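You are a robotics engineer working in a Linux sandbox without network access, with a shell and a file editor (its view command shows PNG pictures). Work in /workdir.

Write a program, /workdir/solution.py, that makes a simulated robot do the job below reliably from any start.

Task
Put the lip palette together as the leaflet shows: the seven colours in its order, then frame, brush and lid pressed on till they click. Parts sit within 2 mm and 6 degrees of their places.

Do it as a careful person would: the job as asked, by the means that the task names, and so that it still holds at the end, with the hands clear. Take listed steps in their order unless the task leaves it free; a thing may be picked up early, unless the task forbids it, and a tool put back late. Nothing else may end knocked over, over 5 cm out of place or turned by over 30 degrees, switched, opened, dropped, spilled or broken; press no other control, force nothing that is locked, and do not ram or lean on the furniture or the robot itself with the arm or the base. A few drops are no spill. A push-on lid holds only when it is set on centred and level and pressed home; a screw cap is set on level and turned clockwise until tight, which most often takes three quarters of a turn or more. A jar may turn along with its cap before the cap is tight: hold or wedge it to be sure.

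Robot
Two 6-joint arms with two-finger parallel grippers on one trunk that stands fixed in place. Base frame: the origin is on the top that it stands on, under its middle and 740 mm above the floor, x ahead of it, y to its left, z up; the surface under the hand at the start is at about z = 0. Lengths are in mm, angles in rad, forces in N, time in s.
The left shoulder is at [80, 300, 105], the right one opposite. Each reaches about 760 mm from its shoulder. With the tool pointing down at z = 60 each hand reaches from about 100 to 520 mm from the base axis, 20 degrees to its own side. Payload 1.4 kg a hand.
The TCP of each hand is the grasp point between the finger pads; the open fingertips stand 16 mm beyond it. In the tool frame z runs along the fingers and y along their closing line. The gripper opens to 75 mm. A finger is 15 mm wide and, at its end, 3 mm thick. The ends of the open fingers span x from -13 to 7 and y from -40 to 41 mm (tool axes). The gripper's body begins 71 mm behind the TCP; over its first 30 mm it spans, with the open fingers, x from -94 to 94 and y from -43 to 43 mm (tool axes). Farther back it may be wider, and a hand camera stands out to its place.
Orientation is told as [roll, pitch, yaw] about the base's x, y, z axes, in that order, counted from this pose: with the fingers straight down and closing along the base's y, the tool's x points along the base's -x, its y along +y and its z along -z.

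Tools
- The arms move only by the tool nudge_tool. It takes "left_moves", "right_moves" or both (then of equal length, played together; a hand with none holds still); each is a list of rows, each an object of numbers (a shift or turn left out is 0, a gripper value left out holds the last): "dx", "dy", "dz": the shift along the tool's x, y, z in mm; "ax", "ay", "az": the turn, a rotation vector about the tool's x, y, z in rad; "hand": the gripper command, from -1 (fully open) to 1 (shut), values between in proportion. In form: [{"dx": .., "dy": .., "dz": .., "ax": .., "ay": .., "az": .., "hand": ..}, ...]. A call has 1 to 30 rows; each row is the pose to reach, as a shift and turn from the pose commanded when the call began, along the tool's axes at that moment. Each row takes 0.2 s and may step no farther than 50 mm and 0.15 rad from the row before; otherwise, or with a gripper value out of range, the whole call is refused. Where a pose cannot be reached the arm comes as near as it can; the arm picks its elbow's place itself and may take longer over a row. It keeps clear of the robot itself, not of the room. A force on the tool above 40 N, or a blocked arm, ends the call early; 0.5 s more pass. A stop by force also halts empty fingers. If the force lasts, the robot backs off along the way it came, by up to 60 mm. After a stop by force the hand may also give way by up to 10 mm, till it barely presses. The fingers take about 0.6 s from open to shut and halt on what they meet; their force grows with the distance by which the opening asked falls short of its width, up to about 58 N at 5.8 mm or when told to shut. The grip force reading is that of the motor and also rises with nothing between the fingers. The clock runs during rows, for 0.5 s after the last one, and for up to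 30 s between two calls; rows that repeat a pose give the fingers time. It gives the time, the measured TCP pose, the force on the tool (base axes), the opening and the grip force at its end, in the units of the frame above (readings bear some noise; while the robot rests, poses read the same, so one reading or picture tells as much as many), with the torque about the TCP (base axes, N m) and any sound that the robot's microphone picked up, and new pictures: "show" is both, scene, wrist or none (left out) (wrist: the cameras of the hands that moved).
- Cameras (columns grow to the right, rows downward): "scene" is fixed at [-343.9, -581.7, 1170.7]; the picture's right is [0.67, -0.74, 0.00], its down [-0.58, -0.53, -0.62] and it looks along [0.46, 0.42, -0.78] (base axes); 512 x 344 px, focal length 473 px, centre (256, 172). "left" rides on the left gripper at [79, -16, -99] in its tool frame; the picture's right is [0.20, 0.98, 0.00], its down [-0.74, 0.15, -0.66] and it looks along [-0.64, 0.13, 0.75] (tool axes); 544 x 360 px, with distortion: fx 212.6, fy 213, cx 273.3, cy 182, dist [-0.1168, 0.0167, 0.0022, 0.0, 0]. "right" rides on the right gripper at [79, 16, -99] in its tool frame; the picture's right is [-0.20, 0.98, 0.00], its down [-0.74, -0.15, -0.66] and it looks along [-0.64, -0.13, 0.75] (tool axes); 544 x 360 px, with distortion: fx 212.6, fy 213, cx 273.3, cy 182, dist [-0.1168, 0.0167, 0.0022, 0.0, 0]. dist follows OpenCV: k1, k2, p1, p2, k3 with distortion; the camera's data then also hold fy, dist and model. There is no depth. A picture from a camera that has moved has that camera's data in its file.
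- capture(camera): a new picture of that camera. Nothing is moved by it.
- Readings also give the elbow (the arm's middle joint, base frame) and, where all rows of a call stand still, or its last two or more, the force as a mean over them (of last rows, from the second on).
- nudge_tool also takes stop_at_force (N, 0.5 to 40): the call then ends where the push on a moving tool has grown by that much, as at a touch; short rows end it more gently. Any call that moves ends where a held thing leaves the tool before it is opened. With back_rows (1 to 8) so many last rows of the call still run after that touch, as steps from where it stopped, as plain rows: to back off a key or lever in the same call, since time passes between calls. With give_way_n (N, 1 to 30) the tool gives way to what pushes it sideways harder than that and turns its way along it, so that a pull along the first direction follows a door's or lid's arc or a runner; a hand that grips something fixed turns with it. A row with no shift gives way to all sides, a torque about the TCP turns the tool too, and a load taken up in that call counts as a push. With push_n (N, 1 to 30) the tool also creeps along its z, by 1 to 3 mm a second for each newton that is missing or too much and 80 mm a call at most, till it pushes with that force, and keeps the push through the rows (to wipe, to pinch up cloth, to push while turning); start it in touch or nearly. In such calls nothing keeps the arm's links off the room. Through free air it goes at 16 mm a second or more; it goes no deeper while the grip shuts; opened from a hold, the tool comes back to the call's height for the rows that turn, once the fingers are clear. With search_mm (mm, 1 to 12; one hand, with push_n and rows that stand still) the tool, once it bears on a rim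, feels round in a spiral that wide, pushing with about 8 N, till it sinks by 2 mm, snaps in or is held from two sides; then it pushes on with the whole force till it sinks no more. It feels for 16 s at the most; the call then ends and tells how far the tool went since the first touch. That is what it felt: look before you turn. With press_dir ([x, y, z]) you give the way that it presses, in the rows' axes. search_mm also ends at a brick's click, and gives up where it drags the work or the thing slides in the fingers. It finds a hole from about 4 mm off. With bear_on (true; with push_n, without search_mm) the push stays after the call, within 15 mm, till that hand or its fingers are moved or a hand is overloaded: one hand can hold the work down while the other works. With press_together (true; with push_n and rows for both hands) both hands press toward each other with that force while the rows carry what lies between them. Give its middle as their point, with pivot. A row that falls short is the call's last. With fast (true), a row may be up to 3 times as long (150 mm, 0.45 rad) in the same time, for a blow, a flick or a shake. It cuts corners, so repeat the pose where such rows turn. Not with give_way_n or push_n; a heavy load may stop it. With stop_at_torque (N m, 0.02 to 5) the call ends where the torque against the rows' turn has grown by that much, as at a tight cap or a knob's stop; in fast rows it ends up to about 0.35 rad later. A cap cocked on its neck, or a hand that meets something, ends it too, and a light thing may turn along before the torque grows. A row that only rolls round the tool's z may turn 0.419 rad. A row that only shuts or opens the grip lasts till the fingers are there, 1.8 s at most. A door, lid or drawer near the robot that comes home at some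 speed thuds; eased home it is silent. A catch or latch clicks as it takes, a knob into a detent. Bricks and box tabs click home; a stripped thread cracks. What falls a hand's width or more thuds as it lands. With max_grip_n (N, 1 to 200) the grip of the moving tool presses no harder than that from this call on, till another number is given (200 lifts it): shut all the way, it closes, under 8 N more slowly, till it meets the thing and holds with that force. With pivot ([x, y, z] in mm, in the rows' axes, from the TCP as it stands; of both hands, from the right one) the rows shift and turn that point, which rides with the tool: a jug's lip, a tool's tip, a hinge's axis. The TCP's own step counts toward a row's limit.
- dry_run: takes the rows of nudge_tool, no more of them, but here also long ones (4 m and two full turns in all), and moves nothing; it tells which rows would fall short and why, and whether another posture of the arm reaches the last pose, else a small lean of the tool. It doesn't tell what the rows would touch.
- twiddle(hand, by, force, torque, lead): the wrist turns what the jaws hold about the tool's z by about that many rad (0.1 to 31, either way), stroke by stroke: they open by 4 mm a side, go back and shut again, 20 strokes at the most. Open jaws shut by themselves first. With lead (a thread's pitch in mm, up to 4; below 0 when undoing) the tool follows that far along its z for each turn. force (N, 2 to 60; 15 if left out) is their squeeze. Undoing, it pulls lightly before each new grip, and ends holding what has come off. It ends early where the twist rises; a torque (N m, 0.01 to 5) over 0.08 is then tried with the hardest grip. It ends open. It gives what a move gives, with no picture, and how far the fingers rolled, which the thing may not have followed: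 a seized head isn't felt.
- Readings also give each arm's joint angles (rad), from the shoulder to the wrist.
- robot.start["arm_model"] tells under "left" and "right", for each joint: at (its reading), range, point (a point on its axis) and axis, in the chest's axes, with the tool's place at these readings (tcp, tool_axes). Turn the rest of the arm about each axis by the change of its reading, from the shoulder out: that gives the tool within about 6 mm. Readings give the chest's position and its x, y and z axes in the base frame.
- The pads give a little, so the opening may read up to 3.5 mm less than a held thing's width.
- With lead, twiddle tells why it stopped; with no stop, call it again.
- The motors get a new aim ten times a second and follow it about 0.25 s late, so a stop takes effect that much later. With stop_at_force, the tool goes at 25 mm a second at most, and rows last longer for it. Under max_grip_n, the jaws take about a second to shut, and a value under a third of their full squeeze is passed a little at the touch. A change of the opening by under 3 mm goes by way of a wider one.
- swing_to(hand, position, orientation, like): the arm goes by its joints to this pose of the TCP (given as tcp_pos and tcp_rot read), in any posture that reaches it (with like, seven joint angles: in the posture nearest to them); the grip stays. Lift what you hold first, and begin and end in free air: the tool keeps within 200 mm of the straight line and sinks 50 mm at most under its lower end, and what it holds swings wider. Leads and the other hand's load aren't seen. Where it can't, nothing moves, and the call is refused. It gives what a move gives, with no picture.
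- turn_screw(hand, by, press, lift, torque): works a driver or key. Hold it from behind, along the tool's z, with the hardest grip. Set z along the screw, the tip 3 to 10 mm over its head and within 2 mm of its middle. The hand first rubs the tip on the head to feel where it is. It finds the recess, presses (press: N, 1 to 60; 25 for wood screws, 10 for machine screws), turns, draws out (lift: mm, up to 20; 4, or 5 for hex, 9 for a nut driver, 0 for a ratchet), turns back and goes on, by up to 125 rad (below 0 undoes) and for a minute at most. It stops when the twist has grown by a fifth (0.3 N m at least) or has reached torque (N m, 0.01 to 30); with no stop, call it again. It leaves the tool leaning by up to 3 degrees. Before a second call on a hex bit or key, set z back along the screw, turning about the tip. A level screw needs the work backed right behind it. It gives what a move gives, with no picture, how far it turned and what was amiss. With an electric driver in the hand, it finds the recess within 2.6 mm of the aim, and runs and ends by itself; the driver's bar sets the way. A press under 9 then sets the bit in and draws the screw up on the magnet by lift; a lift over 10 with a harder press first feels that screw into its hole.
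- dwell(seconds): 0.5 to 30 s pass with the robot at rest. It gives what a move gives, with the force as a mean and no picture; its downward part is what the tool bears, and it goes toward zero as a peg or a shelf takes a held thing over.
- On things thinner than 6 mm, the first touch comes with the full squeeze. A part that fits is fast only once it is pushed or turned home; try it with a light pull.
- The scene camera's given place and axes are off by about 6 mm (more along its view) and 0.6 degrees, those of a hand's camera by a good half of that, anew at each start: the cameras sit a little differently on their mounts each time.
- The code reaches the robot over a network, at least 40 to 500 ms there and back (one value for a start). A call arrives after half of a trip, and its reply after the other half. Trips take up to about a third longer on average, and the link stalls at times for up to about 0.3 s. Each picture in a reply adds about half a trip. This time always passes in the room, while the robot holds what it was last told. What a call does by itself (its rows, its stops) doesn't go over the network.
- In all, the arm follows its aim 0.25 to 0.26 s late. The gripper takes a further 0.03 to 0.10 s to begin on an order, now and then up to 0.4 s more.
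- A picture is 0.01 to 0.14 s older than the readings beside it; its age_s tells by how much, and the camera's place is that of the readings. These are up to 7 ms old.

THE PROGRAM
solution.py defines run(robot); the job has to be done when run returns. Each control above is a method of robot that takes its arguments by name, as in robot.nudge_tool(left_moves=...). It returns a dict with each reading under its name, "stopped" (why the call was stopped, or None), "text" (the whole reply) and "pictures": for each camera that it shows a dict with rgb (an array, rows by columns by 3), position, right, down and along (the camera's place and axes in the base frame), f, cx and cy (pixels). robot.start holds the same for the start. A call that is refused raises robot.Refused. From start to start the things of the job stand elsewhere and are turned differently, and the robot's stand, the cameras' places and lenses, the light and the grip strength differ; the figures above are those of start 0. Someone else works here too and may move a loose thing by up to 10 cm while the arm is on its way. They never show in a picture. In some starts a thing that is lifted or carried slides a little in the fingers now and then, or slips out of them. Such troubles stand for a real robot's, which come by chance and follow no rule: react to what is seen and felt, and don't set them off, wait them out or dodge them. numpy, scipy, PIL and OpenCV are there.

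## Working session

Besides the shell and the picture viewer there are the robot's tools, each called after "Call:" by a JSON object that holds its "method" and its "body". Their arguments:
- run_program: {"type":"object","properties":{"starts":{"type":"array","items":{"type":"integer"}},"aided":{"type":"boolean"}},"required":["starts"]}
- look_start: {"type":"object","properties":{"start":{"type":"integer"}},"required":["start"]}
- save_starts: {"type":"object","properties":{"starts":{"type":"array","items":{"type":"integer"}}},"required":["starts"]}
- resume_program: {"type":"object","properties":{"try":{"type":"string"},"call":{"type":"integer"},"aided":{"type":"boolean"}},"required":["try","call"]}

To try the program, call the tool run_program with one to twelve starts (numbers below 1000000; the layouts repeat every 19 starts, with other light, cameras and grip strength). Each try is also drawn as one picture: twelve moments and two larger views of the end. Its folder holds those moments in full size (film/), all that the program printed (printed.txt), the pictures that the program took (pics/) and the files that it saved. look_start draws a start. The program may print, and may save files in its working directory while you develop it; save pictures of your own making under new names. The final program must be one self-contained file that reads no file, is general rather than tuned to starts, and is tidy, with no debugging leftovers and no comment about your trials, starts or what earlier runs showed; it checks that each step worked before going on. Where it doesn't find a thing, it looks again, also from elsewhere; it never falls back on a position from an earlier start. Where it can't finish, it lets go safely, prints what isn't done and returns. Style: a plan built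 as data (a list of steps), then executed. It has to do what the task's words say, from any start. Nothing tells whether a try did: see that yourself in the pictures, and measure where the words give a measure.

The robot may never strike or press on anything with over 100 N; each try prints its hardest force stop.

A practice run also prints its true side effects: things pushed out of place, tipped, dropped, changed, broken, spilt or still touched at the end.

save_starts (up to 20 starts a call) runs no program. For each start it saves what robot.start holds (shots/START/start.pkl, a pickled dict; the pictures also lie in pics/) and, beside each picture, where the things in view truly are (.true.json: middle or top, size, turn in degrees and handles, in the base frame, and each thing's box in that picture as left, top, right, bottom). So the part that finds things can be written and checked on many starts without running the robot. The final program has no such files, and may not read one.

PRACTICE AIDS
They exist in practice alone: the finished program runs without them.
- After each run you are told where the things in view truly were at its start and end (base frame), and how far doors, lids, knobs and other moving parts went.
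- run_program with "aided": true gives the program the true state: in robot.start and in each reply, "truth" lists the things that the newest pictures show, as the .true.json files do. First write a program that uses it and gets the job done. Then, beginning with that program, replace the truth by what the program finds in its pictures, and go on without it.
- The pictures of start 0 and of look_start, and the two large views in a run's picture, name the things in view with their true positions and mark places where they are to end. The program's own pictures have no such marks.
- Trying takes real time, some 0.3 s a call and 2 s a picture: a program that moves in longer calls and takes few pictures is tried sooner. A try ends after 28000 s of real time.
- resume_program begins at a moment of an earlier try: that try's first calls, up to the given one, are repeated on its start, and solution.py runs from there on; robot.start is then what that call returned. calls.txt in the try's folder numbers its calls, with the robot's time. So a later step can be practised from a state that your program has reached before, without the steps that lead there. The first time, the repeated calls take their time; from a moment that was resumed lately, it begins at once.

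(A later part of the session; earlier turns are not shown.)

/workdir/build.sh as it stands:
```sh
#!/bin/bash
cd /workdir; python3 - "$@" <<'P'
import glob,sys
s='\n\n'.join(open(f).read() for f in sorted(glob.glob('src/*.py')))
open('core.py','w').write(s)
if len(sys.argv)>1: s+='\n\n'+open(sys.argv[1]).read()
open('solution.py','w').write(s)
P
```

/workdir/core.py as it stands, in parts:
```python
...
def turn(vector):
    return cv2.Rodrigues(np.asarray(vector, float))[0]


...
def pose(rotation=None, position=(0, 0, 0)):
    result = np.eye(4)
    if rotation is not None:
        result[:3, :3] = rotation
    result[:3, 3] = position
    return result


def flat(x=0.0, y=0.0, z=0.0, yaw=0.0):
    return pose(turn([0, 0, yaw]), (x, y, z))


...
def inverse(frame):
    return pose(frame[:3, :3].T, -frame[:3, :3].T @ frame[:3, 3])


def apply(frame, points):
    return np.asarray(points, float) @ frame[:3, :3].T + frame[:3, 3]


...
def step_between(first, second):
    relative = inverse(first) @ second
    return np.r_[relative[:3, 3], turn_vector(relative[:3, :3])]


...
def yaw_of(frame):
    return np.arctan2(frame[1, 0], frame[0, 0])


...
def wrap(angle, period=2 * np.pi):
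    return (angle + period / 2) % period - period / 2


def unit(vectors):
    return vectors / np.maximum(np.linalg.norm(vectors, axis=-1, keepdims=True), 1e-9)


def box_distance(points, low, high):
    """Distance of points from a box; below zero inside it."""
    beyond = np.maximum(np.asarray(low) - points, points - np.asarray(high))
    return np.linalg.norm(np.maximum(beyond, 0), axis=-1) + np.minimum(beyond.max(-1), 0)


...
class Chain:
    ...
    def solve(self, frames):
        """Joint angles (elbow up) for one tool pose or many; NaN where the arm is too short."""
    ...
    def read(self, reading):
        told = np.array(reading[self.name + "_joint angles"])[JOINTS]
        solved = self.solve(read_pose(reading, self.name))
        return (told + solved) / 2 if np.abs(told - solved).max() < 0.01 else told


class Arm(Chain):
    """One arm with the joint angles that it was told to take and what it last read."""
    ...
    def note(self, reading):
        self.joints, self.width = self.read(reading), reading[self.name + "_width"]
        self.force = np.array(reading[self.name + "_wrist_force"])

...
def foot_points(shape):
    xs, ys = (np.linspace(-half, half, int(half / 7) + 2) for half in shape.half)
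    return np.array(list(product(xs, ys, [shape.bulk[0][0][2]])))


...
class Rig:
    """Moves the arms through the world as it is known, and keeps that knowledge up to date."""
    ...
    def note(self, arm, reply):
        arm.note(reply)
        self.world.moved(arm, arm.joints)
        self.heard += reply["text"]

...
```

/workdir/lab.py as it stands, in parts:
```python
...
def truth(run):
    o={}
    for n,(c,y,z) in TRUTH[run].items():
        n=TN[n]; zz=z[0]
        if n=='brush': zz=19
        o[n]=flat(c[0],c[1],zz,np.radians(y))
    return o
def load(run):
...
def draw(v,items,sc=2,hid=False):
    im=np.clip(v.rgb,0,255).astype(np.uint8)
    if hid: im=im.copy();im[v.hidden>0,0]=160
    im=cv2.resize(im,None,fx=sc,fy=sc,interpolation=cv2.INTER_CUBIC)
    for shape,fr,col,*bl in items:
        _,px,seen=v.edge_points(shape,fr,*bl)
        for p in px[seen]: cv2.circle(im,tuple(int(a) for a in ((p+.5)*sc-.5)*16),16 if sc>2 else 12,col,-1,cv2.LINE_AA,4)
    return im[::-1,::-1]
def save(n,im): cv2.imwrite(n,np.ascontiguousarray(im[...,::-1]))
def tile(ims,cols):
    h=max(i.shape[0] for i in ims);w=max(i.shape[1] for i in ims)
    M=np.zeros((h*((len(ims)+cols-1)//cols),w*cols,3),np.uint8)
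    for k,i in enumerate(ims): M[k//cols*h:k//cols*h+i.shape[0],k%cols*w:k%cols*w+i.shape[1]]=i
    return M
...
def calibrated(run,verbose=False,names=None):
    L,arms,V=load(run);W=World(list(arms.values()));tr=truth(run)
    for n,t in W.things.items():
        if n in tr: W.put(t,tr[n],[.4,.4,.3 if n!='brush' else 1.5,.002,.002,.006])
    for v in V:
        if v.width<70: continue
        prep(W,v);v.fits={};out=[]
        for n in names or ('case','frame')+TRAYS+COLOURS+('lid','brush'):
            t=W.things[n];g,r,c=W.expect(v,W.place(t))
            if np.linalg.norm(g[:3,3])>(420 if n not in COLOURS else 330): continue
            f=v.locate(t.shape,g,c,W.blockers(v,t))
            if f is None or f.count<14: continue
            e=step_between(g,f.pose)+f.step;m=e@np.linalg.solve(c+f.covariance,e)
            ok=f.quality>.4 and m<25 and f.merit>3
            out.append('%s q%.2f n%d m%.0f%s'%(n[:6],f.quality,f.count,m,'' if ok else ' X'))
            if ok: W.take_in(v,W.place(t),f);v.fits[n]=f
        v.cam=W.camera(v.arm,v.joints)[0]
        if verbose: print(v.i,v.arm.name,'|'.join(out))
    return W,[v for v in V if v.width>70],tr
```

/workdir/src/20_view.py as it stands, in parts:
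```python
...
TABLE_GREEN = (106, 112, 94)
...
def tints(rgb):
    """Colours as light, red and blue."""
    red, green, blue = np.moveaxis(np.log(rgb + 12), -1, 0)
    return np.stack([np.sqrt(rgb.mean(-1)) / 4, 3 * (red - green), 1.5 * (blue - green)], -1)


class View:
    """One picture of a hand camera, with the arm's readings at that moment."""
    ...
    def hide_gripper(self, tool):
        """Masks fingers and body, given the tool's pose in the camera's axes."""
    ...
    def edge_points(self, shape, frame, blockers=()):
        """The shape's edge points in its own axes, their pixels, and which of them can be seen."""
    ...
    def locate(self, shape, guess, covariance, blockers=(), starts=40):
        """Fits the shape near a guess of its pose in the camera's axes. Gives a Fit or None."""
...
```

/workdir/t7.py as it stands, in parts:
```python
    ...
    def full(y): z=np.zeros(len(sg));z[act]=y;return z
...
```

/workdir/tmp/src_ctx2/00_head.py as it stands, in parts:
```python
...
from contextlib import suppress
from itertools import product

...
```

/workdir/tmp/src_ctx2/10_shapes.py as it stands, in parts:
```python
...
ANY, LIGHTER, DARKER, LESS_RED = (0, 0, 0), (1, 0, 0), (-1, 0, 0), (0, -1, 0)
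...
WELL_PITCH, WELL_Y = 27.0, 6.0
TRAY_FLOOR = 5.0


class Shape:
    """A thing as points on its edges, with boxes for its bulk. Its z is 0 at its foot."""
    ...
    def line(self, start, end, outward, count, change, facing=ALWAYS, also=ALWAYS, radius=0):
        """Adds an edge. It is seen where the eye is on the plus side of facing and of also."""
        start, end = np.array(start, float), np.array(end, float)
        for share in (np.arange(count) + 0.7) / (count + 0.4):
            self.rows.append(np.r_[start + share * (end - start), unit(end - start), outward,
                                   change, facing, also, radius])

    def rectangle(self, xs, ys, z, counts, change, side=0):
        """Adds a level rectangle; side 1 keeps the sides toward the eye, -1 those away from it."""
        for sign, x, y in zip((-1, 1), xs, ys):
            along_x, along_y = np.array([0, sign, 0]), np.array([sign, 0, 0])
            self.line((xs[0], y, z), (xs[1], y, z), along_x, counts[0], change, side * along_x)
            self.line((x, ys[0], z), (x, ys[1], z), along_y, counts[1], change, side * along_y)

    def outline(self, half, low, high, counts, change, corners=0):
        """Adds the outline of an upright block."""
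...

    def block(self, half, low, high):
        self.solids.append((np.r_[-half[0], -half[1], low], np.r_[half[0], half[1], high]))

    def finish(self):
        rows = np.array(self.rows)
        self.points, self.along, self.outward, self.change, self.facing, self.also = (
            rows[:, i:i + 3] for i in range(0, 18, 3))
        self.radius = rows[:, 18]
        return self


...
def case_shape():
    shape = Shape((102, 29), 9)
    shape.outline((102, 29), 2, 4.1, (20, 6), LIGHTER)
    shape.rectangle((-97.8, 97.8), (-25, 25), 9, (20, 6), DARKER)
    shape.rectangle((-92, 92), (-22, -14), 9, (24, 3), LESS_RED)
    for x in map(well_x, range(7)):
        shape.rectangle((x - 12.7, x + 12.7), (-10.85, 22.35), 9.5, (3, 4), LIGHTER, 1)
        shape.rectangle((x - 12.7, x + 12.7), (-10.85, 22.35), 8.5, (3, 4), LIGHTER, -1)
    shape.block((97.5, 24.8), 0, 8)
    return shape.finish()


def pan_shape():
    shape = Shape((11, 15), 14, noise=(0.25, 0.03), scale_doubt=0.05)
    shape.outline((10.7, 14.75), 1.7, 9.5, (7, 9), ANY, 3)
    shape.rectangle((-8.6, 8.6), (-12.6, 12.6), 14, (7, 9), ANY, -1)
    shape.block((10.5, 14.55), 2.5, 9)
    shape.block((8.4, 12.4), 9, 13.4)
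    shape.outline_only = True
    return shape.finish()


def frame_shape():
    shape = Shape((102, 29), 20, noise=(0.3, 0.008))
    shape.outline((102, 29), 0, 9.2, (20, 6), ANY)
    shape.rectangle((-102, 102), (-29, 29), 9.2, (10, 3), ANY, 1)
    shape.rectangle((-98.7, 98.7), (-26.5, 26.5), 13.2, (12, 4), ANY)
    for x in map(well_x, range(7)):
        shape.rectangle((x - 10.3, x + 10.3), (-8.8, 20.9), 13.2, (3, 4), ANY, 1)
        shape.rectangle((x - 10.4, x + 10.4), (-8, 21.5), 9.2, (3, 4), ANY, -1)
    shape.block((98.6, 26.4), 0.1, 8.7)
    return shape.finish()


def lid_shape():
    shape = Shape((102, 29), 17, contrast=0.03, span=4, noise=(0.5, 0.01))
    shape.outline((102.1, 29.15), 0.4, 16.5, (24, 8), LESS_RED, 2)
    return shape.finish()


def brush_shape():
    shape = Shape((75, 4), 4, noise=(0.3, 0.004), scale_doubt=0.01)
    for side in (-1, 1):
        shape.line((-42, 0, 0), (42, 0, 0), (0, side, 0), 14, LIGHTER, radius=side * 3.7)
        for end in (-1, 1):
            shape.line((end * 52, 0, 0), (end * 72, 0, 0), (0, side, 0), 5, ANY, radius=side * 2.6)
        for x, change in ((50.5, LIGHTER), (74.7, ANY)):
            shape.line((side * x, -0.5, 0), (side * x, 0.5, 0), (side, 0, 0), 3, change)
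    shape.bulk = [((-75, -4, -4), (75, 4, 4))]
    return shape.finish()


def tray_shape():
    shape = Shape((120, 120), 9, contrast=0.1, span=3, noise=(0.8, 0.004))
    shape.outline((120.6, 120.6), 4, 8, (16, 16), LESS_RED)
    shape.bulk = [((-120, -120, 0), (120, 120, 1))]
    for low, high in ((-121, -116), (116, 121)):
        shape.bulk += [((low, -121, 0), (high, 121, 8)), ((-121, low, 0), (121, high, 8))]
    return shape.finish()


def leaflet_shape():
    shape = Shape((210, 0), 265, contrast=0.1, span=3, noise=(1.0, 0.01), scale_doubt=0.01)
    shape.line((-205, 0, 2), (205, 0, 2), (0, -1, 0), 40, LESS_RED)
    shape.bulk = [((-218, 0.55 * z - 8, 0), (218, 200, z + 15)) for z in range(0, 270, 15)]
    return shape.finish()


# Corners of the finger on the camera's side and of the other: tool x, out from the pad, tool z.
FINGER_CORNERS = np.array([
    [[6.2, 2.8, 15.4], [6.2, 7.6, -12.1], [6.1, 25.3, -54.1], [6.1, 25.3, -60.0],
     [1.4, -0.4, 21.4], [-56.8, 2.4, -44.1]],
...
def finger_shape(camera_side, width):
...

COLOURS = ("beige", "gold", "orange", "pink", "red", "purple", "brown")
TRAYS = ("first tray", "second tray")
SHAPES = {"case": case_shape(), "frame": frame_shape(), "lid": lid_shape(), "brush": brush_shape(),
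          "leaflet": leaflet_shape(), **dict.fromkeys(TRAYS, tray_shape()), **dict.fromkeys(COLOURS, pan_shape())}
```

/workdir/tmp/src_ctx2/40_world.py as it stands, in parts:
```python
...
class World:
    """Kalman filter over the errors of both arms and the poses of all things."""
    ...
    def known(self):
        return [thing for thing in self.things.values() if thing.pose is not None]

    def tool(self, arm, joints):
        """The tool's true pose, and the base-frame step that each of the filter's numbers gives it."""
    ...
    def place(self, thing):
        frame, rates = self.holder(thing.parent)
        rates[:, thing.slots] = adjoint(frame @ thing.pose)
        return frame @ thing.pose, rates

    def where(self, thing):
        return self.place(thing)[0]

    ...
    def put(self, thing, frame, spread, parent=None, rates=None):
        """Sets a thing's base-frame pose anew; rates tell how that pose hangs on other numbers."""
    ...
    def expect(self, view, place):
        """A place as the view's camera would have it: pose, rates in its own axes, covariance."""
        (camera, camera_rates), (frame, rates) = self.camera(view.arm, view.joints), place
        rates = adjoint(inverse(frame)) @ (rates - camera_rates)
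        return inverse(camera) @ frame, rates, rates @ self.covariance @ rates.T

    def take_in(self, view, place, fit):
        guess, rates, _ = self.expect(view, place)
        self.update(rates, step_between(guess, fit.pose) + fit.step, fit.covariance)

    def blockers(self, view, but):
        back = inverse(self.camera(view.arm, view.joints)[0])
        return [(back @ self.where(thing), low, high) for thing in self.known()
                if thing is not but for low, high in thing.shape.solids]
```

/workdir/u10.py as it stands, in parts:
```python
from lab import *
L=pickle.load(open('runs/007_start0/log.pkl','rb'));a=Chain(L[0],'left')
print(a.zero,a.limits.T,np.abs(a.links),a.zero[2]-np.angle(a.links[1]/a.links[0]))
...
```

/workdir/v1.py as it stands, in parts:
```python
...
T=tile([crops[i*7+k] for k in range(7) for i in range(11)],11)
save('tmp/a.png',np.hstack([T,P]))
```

```bash
cd /workdir && python3 - <<'E'
s=open('src/10_shapes.py').read()
s=s.replace('''    def block(self, half, low, high):
''','''    def sketch(self, z):
        """Takes the edges so far, drawn flat at that height, as the sketch to search pictures with."""
        self.sketched, self.sketch_height = len(self.rows), z

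    def block(self, half, low, high):
''')
s=s.replace('''    shape.outline((102, 29), 2, 4.1, (20, 6), LIGHTER)
''','''    shape.outline((102, 29), 2, 4.1, (20, 6), LIGHTER)
    shape.sketch(5)
''')
s=s.replace('''    shape.outline((102, 29), 0, 9.2, (20, 6), ANY)
''','''    shape.outline((102, 29), 0, 9.2, (20, 6), ANY)
    shape.sketch(6)
''')
s=s.replace('''def lid_shape():''','''def framed_case_shape():
    shape = Shape((102, 29), 28)
    shape.outline((102, 29), 5, 14.2, (20, 6), ANY)
    shape.sketch(10)
    shape.rectangle((-98.7, 98.7), (-26.5, 26.5), 18.2, (8, 4), ANY, 1)
    for x in map(well_x, range(7)):
        shape.rectangle((x - 10.3, x + 10.3), (-8.8, 20.9), 18.2, (4, 5), LIGHTER)
    shape.block((98.6, 26.4), 0, 17.5)
    return shape.finish()


def lid_shape():''')
s=s.replace('''(24, 8), LESS_RED, 2)
''','''(24, 8), LESS_RED, 2)
    shape.sketch(8)
''')
a=s.index('def brush_shape');b=s.index('def tray_shape')
s=s[:a]+'''def brush_shape():
    shape = Shape((75, 4), 4, noise=(0.3, 0.004), scale_doubt=0.01)
    for side in (-1, 1):
        shape.line((-42, 0, 0), (42, 0, 0), (0, side, 0), 14, LIGHTER, radius=side * 3.7)
        shape.line((side * 50.5, -0.5, 0), (side * 50.5, 0.5, 0), (side, 0, 0), 3, LIGHTER)
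    shape.sketch(0)
    for side in (-1, 1):
        for end in (-1, 1):
            shape.line((end * 52, 0, 0), (end * 72, 0, 0), (0, side, 0), 5, ANY, radius=side * 2.6)
        shape.line((side * 74.7, -0.5, 0), (side * 74.7, 0.5, 0), (side, 0, 0), 3, ANY)
    shape.bulk = [((-75, -4, -4), (75, 4, 4))]
    shape.block((70, 2), -2, 2)
    shape.solids, shape.cover = [], shape.solids
    return shape.finish()


'''+s[b:]
s=s.replace('''    shape.block((70, 2), -2, 2)
    shape.solids, shape.cover = [], shape.solids
''','')
s=s.replace('''(16, 16), LESS_RED)
''','''(16, 16), LESS_RED)
    shape.sketch(6)
''')
s=s.replace('''    shape.line((-205, 0, 2), (205, 0, 2), (0, -1, 0), 40, LESS_RED)
''','''    shape.line((-205, 0, 2), (205, 0, 2), (0, -1, 0), 40, LESS_RED)
    for low, high, count in ((2, 24, 3), (24, 120, 8)):
        for side in (-1, 1):
            ends = apply(PAGE, [(210 * side, low, 0), (210 * side, high, 0)])
            shape.line(*ends, (side, 0, 0), count, LESS_RED)
        if low == 2:
            shape.sketch(3)
''')
s=s.replace('TRAY_FLOOR = 5.0\n','TRAY_FLOOR = 5.0\nPAGE = pose(turn([np.radians(63), 0, 0]))\n')
s=s.replace('''COLOURS = ("beige", "gold", "orange", "pink", "red", "purple", "brown")
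''','''COLOURS = {"beige": (149, 112, 85), "brown": (72, 41, 29), "gold": (135, 97, 31), "orange": (164, 81, 42),
           "pink": (168, 89, 108), "purple": (79, 38, 83), "red": (137, 30, 31)}
''')
open('src/10_shapes.py','w').write(s)
E
cat > src/25_search.py <<'E'
# ---------------------------------------------------------------- searching a picture

CELL = 2.5
# Glare adds white light to a colour; the more of it a reading needs, the less likely that reading is.
GLARES, GLARE_COSTS = np.array([0, 0.06, 0.15, 0.3, 0.6, 1.2, 2.5]), np.array([0, 0.5, 1, 2, 3, 5, 7])
PAN_TINTS = tints((np.array(list(COLOURS.values()))[:, None] ** 2.2
                   + GLARES[:, None] * np.array([120, 115, 108]) ** 2.2) ** (1 / 2.2))
PAN_TINT_SPREAD = (0.22, 0.11, 0.05) + np.abs(PAN_TINTS) * (0, 0.06, 0.06)


def colour_costs(tint):
    """How badly tints match each of the pans' colours."""
    misses = (tint[..., None, None, :] - PAN_TINTS) / PAN_TINT_SPREAD
    return ((misses ** 2).sum(-1) + GLARE_COSTS).min(-1)


def grid(xs, ys, z=0.0):
    return np.stack(np.broadcast_arrays(*np.meshgrid(xs, ys), z), -1)


def from_above(view, camera, height, reach):
    """The picture as a map of the level at that height: its points, their tints, and which show."""
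    middle = camera[:2, 3] + 0.3 * reach * unit(camera[:2, 2])
    points = grid(*(np.arange(-reach, reach, CELL) + centre for centre in middle), height)
    image, shown = view.colours(inverse(camera), points)
    return points, image, shown & (np.linalg.norm(points[..., :2] - camera[:2, 3], axis=-1) < 2.2 * camera[2, 3])


def moved(padded, margin, offset):
    x, y = np.rint(offset).astype(int) + margin
    return padded[y:padded.shape[0] - 2 * margin + y, x:padded.shape[1] - 2 * margin + x]


def summits(scores, count, least):
    """Rows and columns of the highest scores that stand apart."""
    rows, columns = np.nonzero((scores >= cv2.dilate(scores, np.ones((9, 9)))) & (scores > least))
    best = np.argsort(-scores[rows, columns])[:count]
    return list(zip(rows[best], columns[best]))


def sketch_matches(view, camera, shape, height, allowed):
    """Level poses at which the picture best matches the shape's sketch; allowed picks the places."""
    points, image, shown = from_above(view, camera, height + shape.sketch_height, 300)
    image = cv2.GaussianBlur(image, (0, 0), 1.3)
    slopes = np.stack(np.gradient(image, axis=(1, 0)), -1) * 3.3
    shown = cv2.erode(shown.astype(np.float32), np.ones((5, 5)))
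    rows = np.arange(shape.sketched)
    rows = rows[(shape.facing[rows] * shape.outward[rows]).sum(1) >= 0]
    rows = rows[np.abs(shape.outward[rows, :2]).sum(1) == 1]
    change = shape.change[0]
    slopes = (slopes if not change.any() else (slopes * change[:, None]).sum(2, keepdims=True)).astype(np.float32)
    margin = int(np.linalg.norm(shape.half) / CELL) + 4
    best, yaws = np.full(shown.shape, -np.inf, np.float32), np.zeros(shown.shape)
    for yaw in np.radians(np.arange(0, 360 if shape is SHAPES["leaflet"] else 180, 4)):
        rotation = turn([0, 0, yaw])[:2, :2].astype(np.float32)
        parts = [slopes[..., 0] * x + slopes[..., 1] * y for x, y in rotation.T]
        sizes = [np.linalg.norm(part, axis=2) for part in parts]
        total = 0
        for axis, sign in product((0, 1), (-1, 1)):
            rise = (sign * parts[axis][..., 0] if change.any() else sizes[axis]) - 0.7 * sizes[1 - axis]
            rise = np.maximum(rise, 0) ** 2
            hits = cv2.dilate(rise / (rise + (2 * shape.contrast) ** 2), np.ones((3, 3)))
            hits = np.pad((hits - 0.3) * shown, margin)
            for row in rows[shape.outward[rows, axis] == sign]:
                total = total + moved(hits, margin, rotation @ shape.points[row, :2] / CELL)
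        yaws[total > best] = yaw
        best = np.maximum(best, total)
    return [flat(*points[at][:2], height, yaws[at]) for at in summits(best * allowed(points), 4, 0.1 * len(rows))]


def pan_spots(view, camera, colours, allowed):
    """Places where the picture shows a spot of a pan's size in one of these colours."""
    points, image, shown = from_above(view, camera, 16, 300)
    image = cv2.GaussianBlur(image, (0, 0), 1.2)
    margin = 13
    padded = np.pad(image, ((margin, margin), (margin, margin), (0, 0)), mode="edge")
    ring = [np.linalg.norm((image - moved(padded, margin, (12 * np.cos(angle), 12 * np.sin(angle)))) * (0.5, 1, 2),
                           axis=2) for angle in np.arange(12) * np.pi / 6]
    standing_out = np.sort(ring, 0)[3]
    costs = np.full(shown.shape, 60.0, np.float32)
    hopeful = shown & (standing_out > 0.12)
    costs[hopeful] = colour_costs(image[hopeful])[:, colours].min(1).clip(0, 60)
    scores = cv2.GaussianBlur(np.minimum(standing_out, 0.4) * (1 - costs / 60), (0, 0), 2.0)
    return [points[at][:2] for at in summits(scores * allowed(points), 2 + len(colours), 0.07)]
E
cat > src/55_eyes.py <<'E'
# ---------------------------------------------------------------- finding things

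Sighting = namedtuple("Sighting", "view fit costs")
WORK_AREA = (40, -520), (560, 760)
BRUSH_HEIGHTS = (3.7, 14.0)


def convincing(fit, least=0.45):
    return fit is not None and fit.count >= 14 and fit.quality >= least and fit.merit >= 3


def pan_costs(view, fit):
    """How badly the top of the fitted pan matches each colour."""
    colours, shown = view.colours(fit.pose, grid(np.linspace(-6, 6, 5), np.linspace(-10, 10, 7), 14))
    return colour_costs(np.median(colours[shown], 0)) if shown.sum() > 5 else np.zeros(len(COLOURS))


class Eyes:
    """Turns pictures into knowledge of the world."""

    def __init__(self, world):
        self.world, self.calibrated = world, set()

    def take(self, arm, picture):
        """Makes a View; an arm's first one also tells how its camera sits toward its fingers."""
        view, world = View(picture, arm, arm.joints, arm.width), self.world
        if arm not in self.calibrated:
            hand = world.tool(arm, arm.joints)
            guess, _, covariance = world.expect(view, hand)
            fit = view.locate(finger_shape(arm.camera_side, arm.width), guess, covariance)
            if convincing(fit):
                world.take_in(view, hand, fit)
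                self.calibrated.add(arm)
        view.hide_gripper(world.expect(view, world.tool(arm, arm.joints))[0])
        return view

    def camera(self, view):
        self.world.moved(view.arm, view.joints)
        return self.world.camera(view.arm, view.joints)[0]

    def track(self, view, thing):
        """Fits a thing where it is believed to be. Gives None unless the picture bears that out."""
        world = self.world
        guess, _, covariance = world.expect(view, world.place(thing))
        if np.linalg.norm(guess[:3, 3]) > 270 + thing.shape.half.max():
            return None
        fit = view.locate(thing.shape, guess, covariance + SEARCH_SLACK, world.blockers(view, thing))
        if convincing(fit):
            miss = step_between(guess, fit.pose) + fit.step
            right_colour = thing.name not in COLOURS or pan_costs(view, fit)[list(COLOURS).index(thing.name)] < 30
            if right_colour and miss @ np.linalg.solve(covariance + fit.covariance, miss) < 25:
                return fit
        if fit is not None and fit.count >= 14:
            view.missed.add(thing)
        return None

    def follow(self, view, things):
        self.camera(view)
        for thing in things:
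            fit = None if thing in view.seen else self.track(view, thing)
            if fit is not None:
                self.accept(view, thing, fit)

    def accept(self, view, thing, fit):
        self.world.take_in(view, self.world.place(thing), fit)
        view.seen.add(thing)
        view.missed.discard(thing)

    def footing(self, thing, frame):
        """The height of a thing that lies at this place, and how unsure its height and tilt are."""
        height, sure = 0.0, True
        foot = apply(frame, foot_points(thing.shape) * (0.8, 0.8, 1))
        for other in self.world.known() if thing.name not in TRAYS + ("leaflet",) else ():
            if other is not thing and other.parent is None and other.name in TRAYS + ("case",):
                over = (np.abs(apply(inverse(self.world.where(other)), foot)[:, :2]) < other.shape.half).all(1)
                if over.any():
                    height = max(height, TRAY_FLOOR if other.name in TRAYS else other.shape.sketch_height + 4)
                    sure = sure and other.name in TRAYS and over.all()
        if thing.name == "brush":
            return height + np.mean(BRUSH_HEIGHTS), 6.0, 0.002 if sure else 0.06
        return (height, 0.4, 0.002) if sure else (height, 5.0, 0.1)

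    def free(self, view, thing, near):
        """Gives a test for places where the thing may be: near its old one, and not where others are."""
        def allowed(points):
            result = ((points[..., :2] > WORK_AREA[0]) & (points[..., :2] < WORK_AREA[1])).all(-1)
            if near is not None:
                result &= np.linalg.norm(points[..., :2] - near[:2], axis=-1) < 160
            for other in self.world.known() if thing.name not in TRAYS else set(self.world.known()) - {thing}:
                rival = (other.name in TRAYS) == (thing.name in TRAYS)
                under = other.name == "case" and near is not None
                if other is not thing and rival and not under and other not in view.missed:
                    inside = apply(inverse(self.world.where(other)), points)
                    low, high = other.shape.bulk[0]
                    result &= box_distance(inside[..., :2], low[:2], high[:2]) > 3
            return result
        return allowed

    def try_place(self, view, thing, frame, yaw_spread):
        """Fits the thing at a place that this very picture suggested."""
        world = self.world
        height, unsure, tilt = self.footing(thing, frame)
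        eye = self.camera(view)[:3, 3]
        frame = pose(frame[:3, :3], eye + (frame[:3, 3] - eye) * (height - eye[2]) / (frame[2, 3] - eye[2]))
        guess, _, covariance = world.expect(view, (frame, np.zeros((6, world.size))))
        ray, kept = inverse(guess)[:3, 3], np.diag([0.0, 0, 0, 1, 1, 0])
        kept[:3, 2] = ray / ray[2]
        covariance = kept @ (covariance + np.diag([0, 0, unsure, tilt, tilt, 0]) ** 2) @ kept.T
        along = 3 + thing.shape.half / 25
        covariance += np.diag([*along, 0.3, 0.002, 0.002, yaw_spread]) ** 2
        fit = view.locate(thing.shape, guess, covariance, world.blockers(view, thing))
        placed = convincing(fit, 0.5) and np.sqrt(np.diag(fit.covariance)[:2]).max() < 25
        return fit if placed else None

    def search(self, view, things, near=None):
        """Sightings in one picture of a thing, or of any of several pans."""
        thing, camera = things[0], self.camera(view)
        allowed, sightings = self.free(view, thing, near), []
        if thing.name in COLOURS:
            for spot in pan_spots(view, camera, [list(COLOURS).index(pan.name) for pan in things], allowed):
                fits = [self.try_place(view, thing, flat(*spot, 2, yaw), 0.3) for yaw in np.arange(3) * np.pi / 3]
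                fit = max(filter(None, fits), key=lambda fit: fit.merit, default=None)
                sightings += [Sighting(view, fit, pan_costs(view, fit))] if fit else []
            return sightings
        height = 0 if thing.name in TRAYS + ("leaflet", "case") else 14 if thing.name == "brush" else 3
        for frame in sketch_matches(view, camera, thing.shape, height, allowed):
            for yaw in (0, np.pi) if thing.name in ("case", "frame") else (0,):
                fit = self.try_place(view, thing, frame @ flat(yaw=yaw), 0.04)
                sightings += [Sighting(view, fit, None)] if fit else []
        return sightings

    def adopt(self, thing, sighting):
        """Believes a sighting, whatever was known of the thing before."""
        frame = self.camera(sighting.view) @ sighting.fit.pose
        height, unsure, tilt = self.footing(thing, frame)
        self.world.put(thing, flat(*frame[:2, 3], height, yaw_of(frame)), (60, 60, unsure, tilt, tilt, 0.5))
        self.accept(sighting.view, thing, sighting.fit)

    def discover(self, views, names):
        """Searches the pictures for those of the named things whose places are not known."""
        lost = [self.world.things[name] for name in names if self.world.things[name].pose is None]
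        for things in [[thing] for thing in lost if thing.name not in COLOURS] + [[t for t in lost if t.name in COLOURS]]:
            sightings = [sighting for view in views if things for sighting in self.search(view, things)]
            while things and sightings:
                sighting, thing = max(product(sightings, things), key=lambda pair: worth(*pair))
                if worth(sighting, thing) < 0:
                    break
                self.adopt(thing, sighting)
                things.remove(thing)
                for view in views:
                    self.follow(view, [thing])
                sightings = [other for other in sightings if np.linalg.norm(
                    (self.camera(other.view) @ other.fit.pose - self.world.where(thing))[:2, 3]) > 20]


def worth(sighting, thing):
    """How well a sighting speaks for that thing; below 0, not at all."""
    if sighting.costs is None:
        return sighting.fit.merit - 8
    cost = sighting.costs[list(COLOURS).index(thing.name)]
    return 16 - cost - (cost - sighting.costs.min()) + min(sighting.fit.merit, 20) / 4


SEARCH_SLACK = np.diag([0.7, 0.7, 0.7, 0.003, 0.003, 0.003]) ** 2
E
python3 - <<'E'
s=open('/workdir/src/40_world.py').read()
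s=s.replace('''        return [(back @ self.where(thing), low, high) for thing in self.known()
                if thing is not but for low, high in thing.shape.solids]''','''        return [(back @ self.where(thing), low - (2.5, 2.5, 0), high + 2.5) for thing in self.known()
                if thing is not but for low, high in thing.shape.solids]''')
open('/workdir/src/40_world.py','w').write(s)
E
./build.sh; sed -i "s/('case','frame')+TRAYS+COLOURS+/('case','frame')+TRAYS+tuple(COLOURS)+/" lab.py
cat > v4.py <<'E'
from lab import *
import glob,sys
def err(W,tr,n):
    t=W.things[n]
    if t.pose is None: return n[:4]+':NONE'
    cands=[tr[m] for m in TRAYS] if n in TRAYS else [tr[n]@flat(0,-96)] if n=='leaflet' else [tr[n]]
    e=W.where(t);T=min(cands,key=lambda T:np.linalg.norm(T[:2,3]-e[:2,3]));per=np.pi/2 if n in TRAYS else 2*np.pi if n in('case','frame','leaflet') else np.pi
    d=np.linalg.norm(T[:2,3]-e[:2,3]);y=np.degrees(wrap(yaw_of(e)-yaw_of(T),per))
    return '%s%s:%.0f/%.0f/%.0f'%('!!' if d>20 or abs(y)>8 else '',n[:4],d,y,e[2,3]-T[2,3])
def survey(run):
    L=pickle.load(open(run+'/log.pkl','rb'));arms={h:Arm(L[0],h) for h in('left','right')};W=World(list(arms.values()));E=Eyes(W);V=[]
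    for i,r in enumerate(L):
        for h,p in r.get('pictures',{}).items():
            if h!='scene' and r[h+'_width']>70:
                a=arms[h];a.note(r);W.moved(a,a.joints);v=E.take(a,p);v.i=i
                if not(h=='right' and W.tool(a,a.joints)[0][1,3]<-400): V.append(v)
    return W,E,V
if __name__=='__main__':
  for run in sorted(glob.glob('runs/00[67]*'))[eval(sys.argv[1])]:
    W,E,V=survey(run);tr=truth(run);t0=time.time()
    E.discover(V,TRAYS+('case','frame','leaflet','brush','lid')+tuple(COLOURS))
    print(run[9:],'%.0fs'%(time.time()-t0),*[err(W,tr,n) for n in W.things],flush=True)
    pickle.dump((W,V),open('tmp/sv_%s.pkl'%run[5:],'wb'))
E
export OMP_NUM_THREADS=1 OPENBLAS_NUM_THREADS=1; python3 v4.py "slice(0,2)"
```

```text
start4 65s case:2/0/0 fram:1/1/-0 lid:2/-0/0 brus:2/-1/-4 leaf:NONE firs:2/0/0 seco:2/-0/-0 beig:3/-0/0 brow:2/1/-0 gold:2/0/-0 oran:2/-0/-0 pink:2/1/-0 purp:3/1/-0 red:3/-1/-0
start9 65s case:1/0/0 fram:2/0/0 lid:1/0/-0 brus:2/0/-1 !!leaf:358/177/-0 firs:2/0/-0 seco:1/0/0 beig:1/-0/-0 brow:2/-1/-0 gold:1/1/-0 oran:1/1/-0 pink:1/1/0 purp:1/1/-0 red:2/0/-0
```

```bash
cd /workdir
export OMP_NUM_THREADS=1 OPENBLAS_NUM_THREADS=1; python3 -m cProfile -s cumtime v4.py "slice(0,1)" | head -40 | cut -c1-150
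```

```text
start4 87s case:2/0/0 fram:1/1/-0 lid:2/-0/0 brus:2/-1/-4 leaf:NONE firs:2/0/0 seco:2/-0/-0 beig:3/-0/0 brow:2/1/-0 gold:2/0/-0 oran:2/-0/-0 pink:2/1/
         11945259 function calls (11929012 primitive calls) in 89.702 seconds

   Ordered by: cumulative time

   ncalls  tottime  percall  cumtime  percall filename:lineno(function)
    511/1    0.012    0.000   89.721   89.721 {built-in method builtins.exec}
        1    0.028    0.028   89.721   89.721 v4.py:1(<module>)
        1    0.004    0.004   87.249   87.249 core.py:1040(discover)
      112    0.030    0.000   84.743    0.757 core.py:1016(search)
      750    0.071    0.000   44.140    0.059 core.py:1000(try_place)
      799    0.392    0.000   41.907    0.052 core.py:407(locate)
       98   22.729    0.232   38.588    0.394 core.py:507(sketch_matches)
     2163    0.404    0.000   24.966    0.012 core.py:429(polish)
     8068    3.658    0.000   21.845    0.003 core.py:379(edges)
    22776    6.302    0.000   13.393    0.001 core.py:453(settle)
   374515   12.312    0.000   12.312    0.000 {method 'reduce' of 'numpy.ufunc' objects}
     8068    0.728    0.000    6.531    0.001 core.py:364(edge_points)
    37991    1.343    0.000    4.609    0.000 _linalg.py:2623(norm)
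    48857    0.081    0.000    4.291    0.000 {method 'max' of 'numpy.ndarray' objects}
    48857    0.042    0.000    4.210    0.000 _methods.py:41(_amax)
     2995    0.029    0.000    4.204    0.001 core.py:702(camera)
     3023    0.125    0.000    4.071    0.001 core.py:684(tool)
    32456    2.604    0.000    4.021    0.000 core.py:330(project)
    34303    1.233    0.000    3.840    0.000 numeric.py:1556(cross)
    20174    0.526    0.000    3.709    0.000 _arraypad_impl.py:544(pad)
       71    0.008    0.000    3.514    0.049 __init__.py:1(<module>)
     3023    0.494    0.000    3.494    0.001 core.py:590(forward)
   130087    0.183    0.000    3.482    0.000 {method 'sum' of 'numpy.ndarray' objects}
   130087    0.095    0.000    3.299    0.000 _methods.py:49(_sum)
     8051    0.223    0.000    3.120    0.000 {built-in method builtins.sum}
     8715    0.108    0.000    3.116    0.000 core.py:59(step_between)
   266028    2.638    0.000    3.006    0.000 core.py:495(moved)
    46370    0.961    0.000    2.897    0.000 core.py:395(<genexpr>)
    54716    0.269    0.000    2.891    0.000 core.py:286(sample)
     8715    0.806    0.000    2.427    0.000 core.py:26(turn_vector)
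    16258    0.756    0.000    2.411    0.000 core.py:340(shows)
   102942    0.652    0.000    2.310    0.000 numeric.py:1482(moveaxis)
    54716    2.236    0.000    2.236    0.000 {remap}
      182    0.001    0.000    2.193    0.012 core.py:958(follow)
```

```bash
cd /workdir && python3 - <<'E'
s=open('src/25_search.py').read()
a=s.index('def from_above')
s=s[:a]+'''def from_above(view, camera, height):
    """The picture as a map of the level at that height: its points, their tints, and which show."""
    middle = camera[:2, 3] + 90 * unit(camera[:2, 2])
    points = grid(*(np.arange(-280, 280, CELL) + centre for centre in middle), height)
    image, shown = view.colours(inverse(camera), points)
    shown &= np.linalg.norm(points[..., :2] - camera[:2, 3], axis=-1) < 2.2 * camera[2, 3]
    return points, cv2.GaussianBlur(image, (0, 0), 1.0), shown


def moved(padded, margin, offset):
    x, y = np.rint(offset).astype(int) + margin
    return padded[y:padded.shape[0] - 2 * margin + y, x:padded.shape[1] - 2 * margin + x]


def sketch_scores(image, shown, shape):
    """For each place on the map, how well the shape's sketch matches there, and at which yaw."""
    slopes, change = 2.6 * np.array(np.gradient(image, axis=(1, 0))), shape.change[0]
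    slopes = (slopes @ change)[None] if change.any() else np.moveaxis(slopes, -1, 0)
    slopes, shown = np.ascontiguousarray(slopes, np.float32), cv2.erode(shown.astype(np.float32), np.ones((5, 5)))
    margin = int(np.linalg.norm(shape.half) / CELL) + 4
    totals = np.zeros((len(shape.yaws),) + shown.shape, np.float32)
    for total, yaw in zip(totals, shape.yaws):
        rotation = turn([0, 0, yaw])[:2, :2].astype(np.float32)
        parts = [slopes[:, 0] * x + slopes[:, 1] * y for x, y in rotation.T]
        sizes = [np.sqrt((part ** 2).sum(0)) for part in parts]
        for axis, sign in product((0, 1), (-1, 1)):
            rise = (sign * parts[axis][0] if change.any() else sizes[axis]) - 0.7 * sizes[1 - axis]
            rise = np.maximum(rise, 0) ** 2
            hits = cv2.dilate(rise / (rise + (2 * shape.contrast) ** 2), np.ones((3, 3)))
            hits = cv2.copyMakeBorder((hits - 0.3) * shown, *[margin] * 4, cv2.BORDER_CONSTANT)
            for point in shape.sketch[shape.sketch[:, 2 + axis] == sign, :2]:
                total += moved(hits, margin, rotation @ point / CELL)
    return totals.max(0) / len(shape.sketch), shape.yaws[totals.argmax(0)]


def spot_scores(image, shown, colour):
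    """For each place on the map, how much it looks like a spot of a pan's size in that colour."""
    padded = cv2.copyMakeBorder(image, *[10] * 4, cv2.BORDER_REPLICATE)
    costs = np.full(shown.shape, 50.0, np.float32)
    hopeful = shown & (np.linalg.norm(image - tints(np.array(TABLE_GREEN)), axis=2) > 0.4)
    costs[hopeful] = colour_costs(image[hopeful], [colour])[colour].clip(0, 50)
    ring = [np.abs(image - moved(padded, 10, 9 * turn([0, 0, angle])[:2, 0])) @ (0.4, 1, 1.5)
            for angle in np.arange(12) * np.pi / 6]
    standing_out = np.minimum(np.sort(ring, 0)[3] / 0.5, 1)
    return cv2.GaussianBlur(standing_out * (1 - costs / 50), (0, 0), 1.5), np.zeros(shown.shape)


def leads(view, camera, thing, height, allowed):
    """The level poses at which a picture most likely shows the thing, each with its score."""
    points, image, shown = from_above(view, camera, height + thing.shape.sketch_height)
    scores, yaws = (spot_scores(image, shown, thing.name) if thing.name in COLOURS
                    else sketch_scores(image, shown, thing.shape))
    summits = (scores >= cv2.dilate(scores, np.ones((7, 7)))) & (scores > 0.1)
    found = zip(scores[summits], points[summits], yaws[summits])
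    return [Lead(score, view, flat(*point[:2], height, yaw)) for score, point, yaw in found if allowed(point)]
'''
s=s.replace('CELL = 2.5','Lead = namedtuple("Lead", "score view frame")\nCELL = 3.3')
a=s.index('PAN_TINTS =');b=s.index('def grid')
s=s[:a]+'''GLARE = np.array([120, 115, 108])


def colour_costs(tint, colours=COLOURS):
    """How badly tints match each of the pans' colours."""
    costs = {}
    for colour in colours:
        expected = tints((np.array(COLOURS[colour]) ** 2.2 + GLARES[:, None] * GLARE ** 2.2) ** (1 / 2.2))
        misses = (tint[..., None, :] - expected) / ((0.22, 0.11, 0.05) + np.abs(expected) * (0, 0.06, 0.06))
        costs[colour] = ((misses ** 2).sum(-1) + GLARE_COSTS).min(-1)
    return costs


'''+s[b:]
open('src/25_search.py','w').write(s)

s=open('src/10_shapes.py').read()
a=s.index('    def sketch(self');b=s.index('    def block')
s=s[:a]+'''    def end_sketch(self, z, degrees=(0, 180)):
        """Takes the edges so far, flat at that height, as the sketch that is sought at these yaws."""
        rows = np.array([row for row in self.rows if row[12:15] @ row[6:9] >= 0 and not row[15:18].any()])
        self.sketch, self.sketch_height, self.yaws = rows[:, [0, 1, 6, 7]], z, np.radians(np.arange(*degrees, 4))

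'''+s[b:]
s=s.replace('shape.sketch(6)\n    shape.bulk = [((-120','shape.sketch(6, (0, 90))\n    shape.bulk = [((-120').replace('shape.sketch(3)','shape.sketch(3, (-130, -50))').replace('shape.sketch(','shape.end_sketch(')
s=s.replace('''(7, 9), ANY, 3)
''','''(7, 9), ANY, 3)
    shape.end_sketch(13)
''')
a=s.index('COLOURS = {');b=s.index('TRAYS = ')
s=s[:a]+'''COLOURS = {"purple": (79, 38, 83), "red": (137, 30, 31), "pink": (168, 89, 108), "gold": (135, 97, 31),
           "orange": (164, 81, 42), "brown": (72, 41, 29), "beige": (149, 112, 85)}
'''+s[b:]
open('src/10_shapes.py','w').write(s)

s=open('src/55_eyes.py').read()
s=s.replace('"view fit costs"','"worth view fit"')
a=s.index('def pan_costs');b=s.index('class Eyes')
s=s[:a]+'''def off_colour(view, thing, fit):
    """How much the top of a fitted pan speaks against its being this one."""
    if thing.name not in COLOURS:
        return 0
    colours, shown = view.colours(fit.pose, grid(np.linspace(-6, 6, 5), np.linspace(-10, 10, 7), 14))
    if shown.sum() < 6:
        return 10
    costs = colour_costs(np.median(colours[shown], 0))
    return 2 * costs[thing.name] - min(costs.values())


'''+s[b:]
s=s.replace('''            right_colour = thing.name not in COLOURS or pan_costs(view, fit)[list(COLOURS).index(thing.name)] < 30
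            if right_colour and miss @ np.linalg.solve(covariance + fit.covariance, miss) < 25:
''','''            if max(miss @ np.linalg.solve(covariance + fit.covariance, miss), off_colour(view, thing, fit)) < 25:
''')
a=s.index('    def free(');b=s.index('    def try_place')
s=s[:a]+'''    def possible(self, view, thing, near, point):
        """Whether the thing may lie there: in the work area, near its old place, not where another is."""
        if not ((point[:2] > WORK_AREA[0]) & (point[:2] < WORK_AREA[1])).all():
            return False
        if near is not None and np.linalg.norm(point[:2] - near[:2]) > 160:
            return False
        for other in set(self.world.known()) - view.missed - {thing}:
            if (other.name in TRAYS) == (thing.name in TRAYS) and (other.name != "case" or thing.name not in COLOURS):
                if (np.abs(apply(inverse(self.world.where(other)), point)[:2]) < other.shape.half + 2).all():
                    return False
        return True

'''+s[b:]
a=s.index('    def search(');b=s.index('    def adopt')
s=s[:a]+'''    def search(self, views, thing, near=None):
        """The best sighting of the thing in these pictures, or None."""
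        height, sightings = {"brush": 12, "frame": 3, "lid": 3}.get(thing.name, 0), []
        found = [lead for view in views for lead in leads(view, self.camera(view), thing, height,
                                                          partial(self.possible, view, thing, near))]
        yaws, spread = ((np.arange(3) * np.pi / 3, 0.3) if thing.name in COLOURS
                        else ((0, np.pi) if thing.name in ("case", "frame") else (0,), 0.04))
        for lead, yaw in product(sorted(found, key=lambda lead: -lead.score)[:3 + len(views) // 3], yaws):
            fit = self.try_place(lead.view, thing, lead.frame @ flat(yaw=yaw), spread)
            if fit is not None and off_colour(lead.view, thing, fit) < 18:
                sightings.append(Sighting(fit.merit - off_colour(lead.view, thing, fit), lead.view, fit))
        return max(sightings, key=lambda sighting: sighting.worth, default=None)

'''+s[b:]
a=s.index('    def discover');b=s.index('SEARCH_SLACK = ')
s=s[:a]+'''    def discover(self, views, names):
        """Searches the pictures for those of the named things whose places are not known."""
        for thing in (self.world.things[name] for name in names):
            sighting = self.search(views, thing) if thing.pose is None else None
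            if sighting is not None:
                self.adopt(thing, sighting)
                for view in views:
                    self.follow(view, [thing])
'''
s=s.replace('BRUSH_HEIGHTS =','SEARCH_SLACK = np.diag([0.7, 0.7, 0.7, 0.003, 0.003, 0.003]) ** 2\nBRUSH_HEIGHTS =')
open('src/55_eyes.py','w').write(s)
s=open('src/00_head.py').read()
s=s.replace('from itertools','from functools import partial\nfrom itertools')
open('src/00_head.py','w').write(s)
E
./build.sh; export OMP_NUM_THREADS=1 OPENBLAS_NUM_THREADS=1; (python3 v4.py "slice(0,5)" & python3 v4.py "slice(5,11)"; wait)
```

```text
start4 27s case:2/0/0 fram:1/1/-0 lid:2/-0/0 brus:2/-0/-4 leaf:NONE firs:2/0/0 seco:2/-0/-0 purp:3/1/-0 red:3/-1/-0 pink:2/1/-0 gold:1/0/-0 oran:2/-0/-0 brow:2/1/-0 beig:3/0/0
start13 29s case:1/0/0 fram:1/-0/0 lid:4/-0/-0 brus:2/-0/-2 leaf:NONE firs:2/-0/0 seco:1/-0/-0 purp:2/0/-0 red:2/-0/-0 pink:2/0/-0 gold:1/-0/-0 oran:2/1/0 brow:2/-1/-0 beig:2/-0/0
start9 24s case:1/0/0 fram:2/0/0 lid:1/0/-0 brus:2/0/-1 leaf:NONE firs:2/0/-0 seco:1/0/0 purp:1/1/-0 red:2/0/-0 pink:1/1/0 gold:1/1/-0 oran:1/1/-0 brow:1/0/-0 beig:1/0/0
start16 27s case:2/0/0 fram:2/-0/-0 lid:1/0/-0 brus:2/-0/-0 leaf:NONE firs:1/0/0 seco:1/0/0 purp:1/-0/-0 red:1/0/-0 pink:1/1/0 gold:1/1/-0 oran:2/-0/-0 brow:1/0/-0 beig:1/0/0
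start0 27s case:1/-0/0 fram:0/0/0 lid:1/0/0 brus:1/0/1 leaf:NONE firs:2/0/-0 seco:1/-0/0 purp:1/-1/-0 red:2/0/-0 pink:2/-1/-0 gold:2/1/-0 oran:1/-0/0 brow:1/0/-0 beig:0/-1/0
start17 30s case:1/-0/0 fram:1/0/0 lid:1/1/-0 brus:2/1/-2 leaf:NONE firs:2/1/-0 seco:2/1/0 purp:2/-0/-0 red:2/-1/-0 pink:2/0/-0 gold:1/0/0 oran:1/1/-0 brow:1/-0/-0 beig:2/1/-0
start1 32s case:2/-0/0 fram:2/-0/0 lid:2/-0/0 brus:2/-0/1 leaf:NONE firs:2/-0/0 seco:2/-0/-0 purp:1/0/-0 red:1/1/-0 pink:1/-0/-0 gold:1/1/-0 oran:2/-1/0 brow:2/0/-0 beig:1/0/-0
start3 35s case:0/-0/0 fram:2/0/-0 lid:1/0/0 brus:1/0/-1 leaf:NONE firs:1/0/-0 seco:0/0/0 purp:2/-1/-0 red:1/-0/-0 pink:1/0/-0 gold:1/-0/-0 oran:1/0/-0 brow:2/-0/-0 beig:1/-1/0
start12 35s case:1/-0/-0 fram:1/-0/-0 lid:3/0/0 brus:14/0/-6 leaf:NONE firs:2/-0/0 seco:1/0/-0 purp:3/-0/-0 red:2/-1/-0 pink:4/-1/-0 gold:2/0/-0 oran:4/-0/0 brow:2/0/-0 beig:2/1/-0
start6 30s case:1/-1/0 fram:2/-0/0 lid:1/-0/-0 brus:1/-0/-2 leaf:NONE firs:1/-0/0 seco:1/-0/0 purp:1/0/-0 red:1/-0/-0 pink:3/-0/0 gold:1/-1/-0 oran:2/1/-0 brow:1/0/-0 beig:2/-0/0
start7 29s case:3/0/0 fram:2/-0/-0 lid:2/-0/0 brus:3/-0/-1 leaf:NONE firs:2/0/0 seco:1/0/0 purp:4/-1/-0 red:2/-0/-0 pink:2/-0/0 !!gold:249/45/0 oran:2/0/-0 brow:1/0/-0 !!beig:199/37/3
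```

```bash
cd /workdir && cat > v5.py <<'E'
from lab import *
import glob
ims=[]
for run in ['007_start0','007_start7','007_start16','006_start9']:
    W,V=pickle.load(open('tmp/sv_%s.pkl'%run,'rb'));E=Eyes(W);tr=truth('runs/'+run);T=tr['leaflet']@flat(0,-96);t=W.things['leaflet'];t.shape=SHAPES['leaflet']
    sc=[]
    for v in V:
        g=inverse(E.camera(v))@T;_,_,seen=v.edge_points(t.shape,g);sc.append((seen.sum(),v.i,v,g))
    _,_,v,g=max(sc,key=lambda a:a[:2])
    f=v.locate(t.shape,g,np.diag([5,5,1,.005,.005,.02])**2);print(run,T[:2,3],v.i,f.quality,f.count,f.merit,step_between(g,f.pose))
    print([(round(float(l.score),2),l.frame[:2,3],np.degrees(yaw_of(l.frame))) for l in sorted(leads(v,E.camera(v),t,0,lambda p:True),key=lambda l:-l.score)[:3]])
    ims.append(draw(v,[(t.shape,g,(0,255,255))],1.3))
save('tmp/a.png',tile(ims,2))
W,V=pickle.load(open('tmp/sv_007_start7.pkl','rb'));tr=truth('runs/007_start7')
for n in('gold','beige','brush','frame','lid'): print(n,tr[n][:3,3],W.where(W.things[n])[:3,3])
E
python3 v5.py
```

```text
007_start0 [499.015  37.325] 2 0.4605272935931969 42 6.40075289165281 [-4.628  2.161  0.433 -0.001  0.002  0.002]
[(0.11, array([500.768,   6.419]), np.float64(-90.0)), (0.11, array([500.768,  36.119]), np.float64(-90.0))]
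007_start7 [ 525.058 -142.35 ] 9 0.3003459047041253 53 -0.34863777668525653 [-1.586  0.764  0.748 -0.    -0.004 -0.007]
[]
007_start16 [522.015 132.325] 8 0.4391424087879791 51 6.1936313800767655 [-0.86   0.269  1.591  0.001 -0.004 -0.012]
[(0.27, array([263.628, 270.512]), np.float64(-62.0)), (0.22, array([356.028,  75.812]), np.float64(-66.0)), (0.19, array([227.328, 372.812]), np.float64(-90.0))]
006_start9 [464.132 -21.976] 2 0.41314248520013536 56 6.200552884498325 [ 0.579 -1.298  0.62  -0.001  0.001 -0.   ]
[(0.18, array([461.501, -19.714]), np.float64(-94.0)), (0.16, array([464.801,  33.086]), np.float64(-94.0))]
gold [201. 182.   0.] [285.264 -52.277   0.015]
beige [284. -51.   0.] [ 152.988 -201.11     3.051]
brush [ 433. -395.   19.] [ 435.258 -396.908   17.877]
frame [ 269. -395.    5.] [ 271.256 -395.955    4.957]
lid [ 359. -395.    5.] [ 360.529 -395.596    5.002]
```

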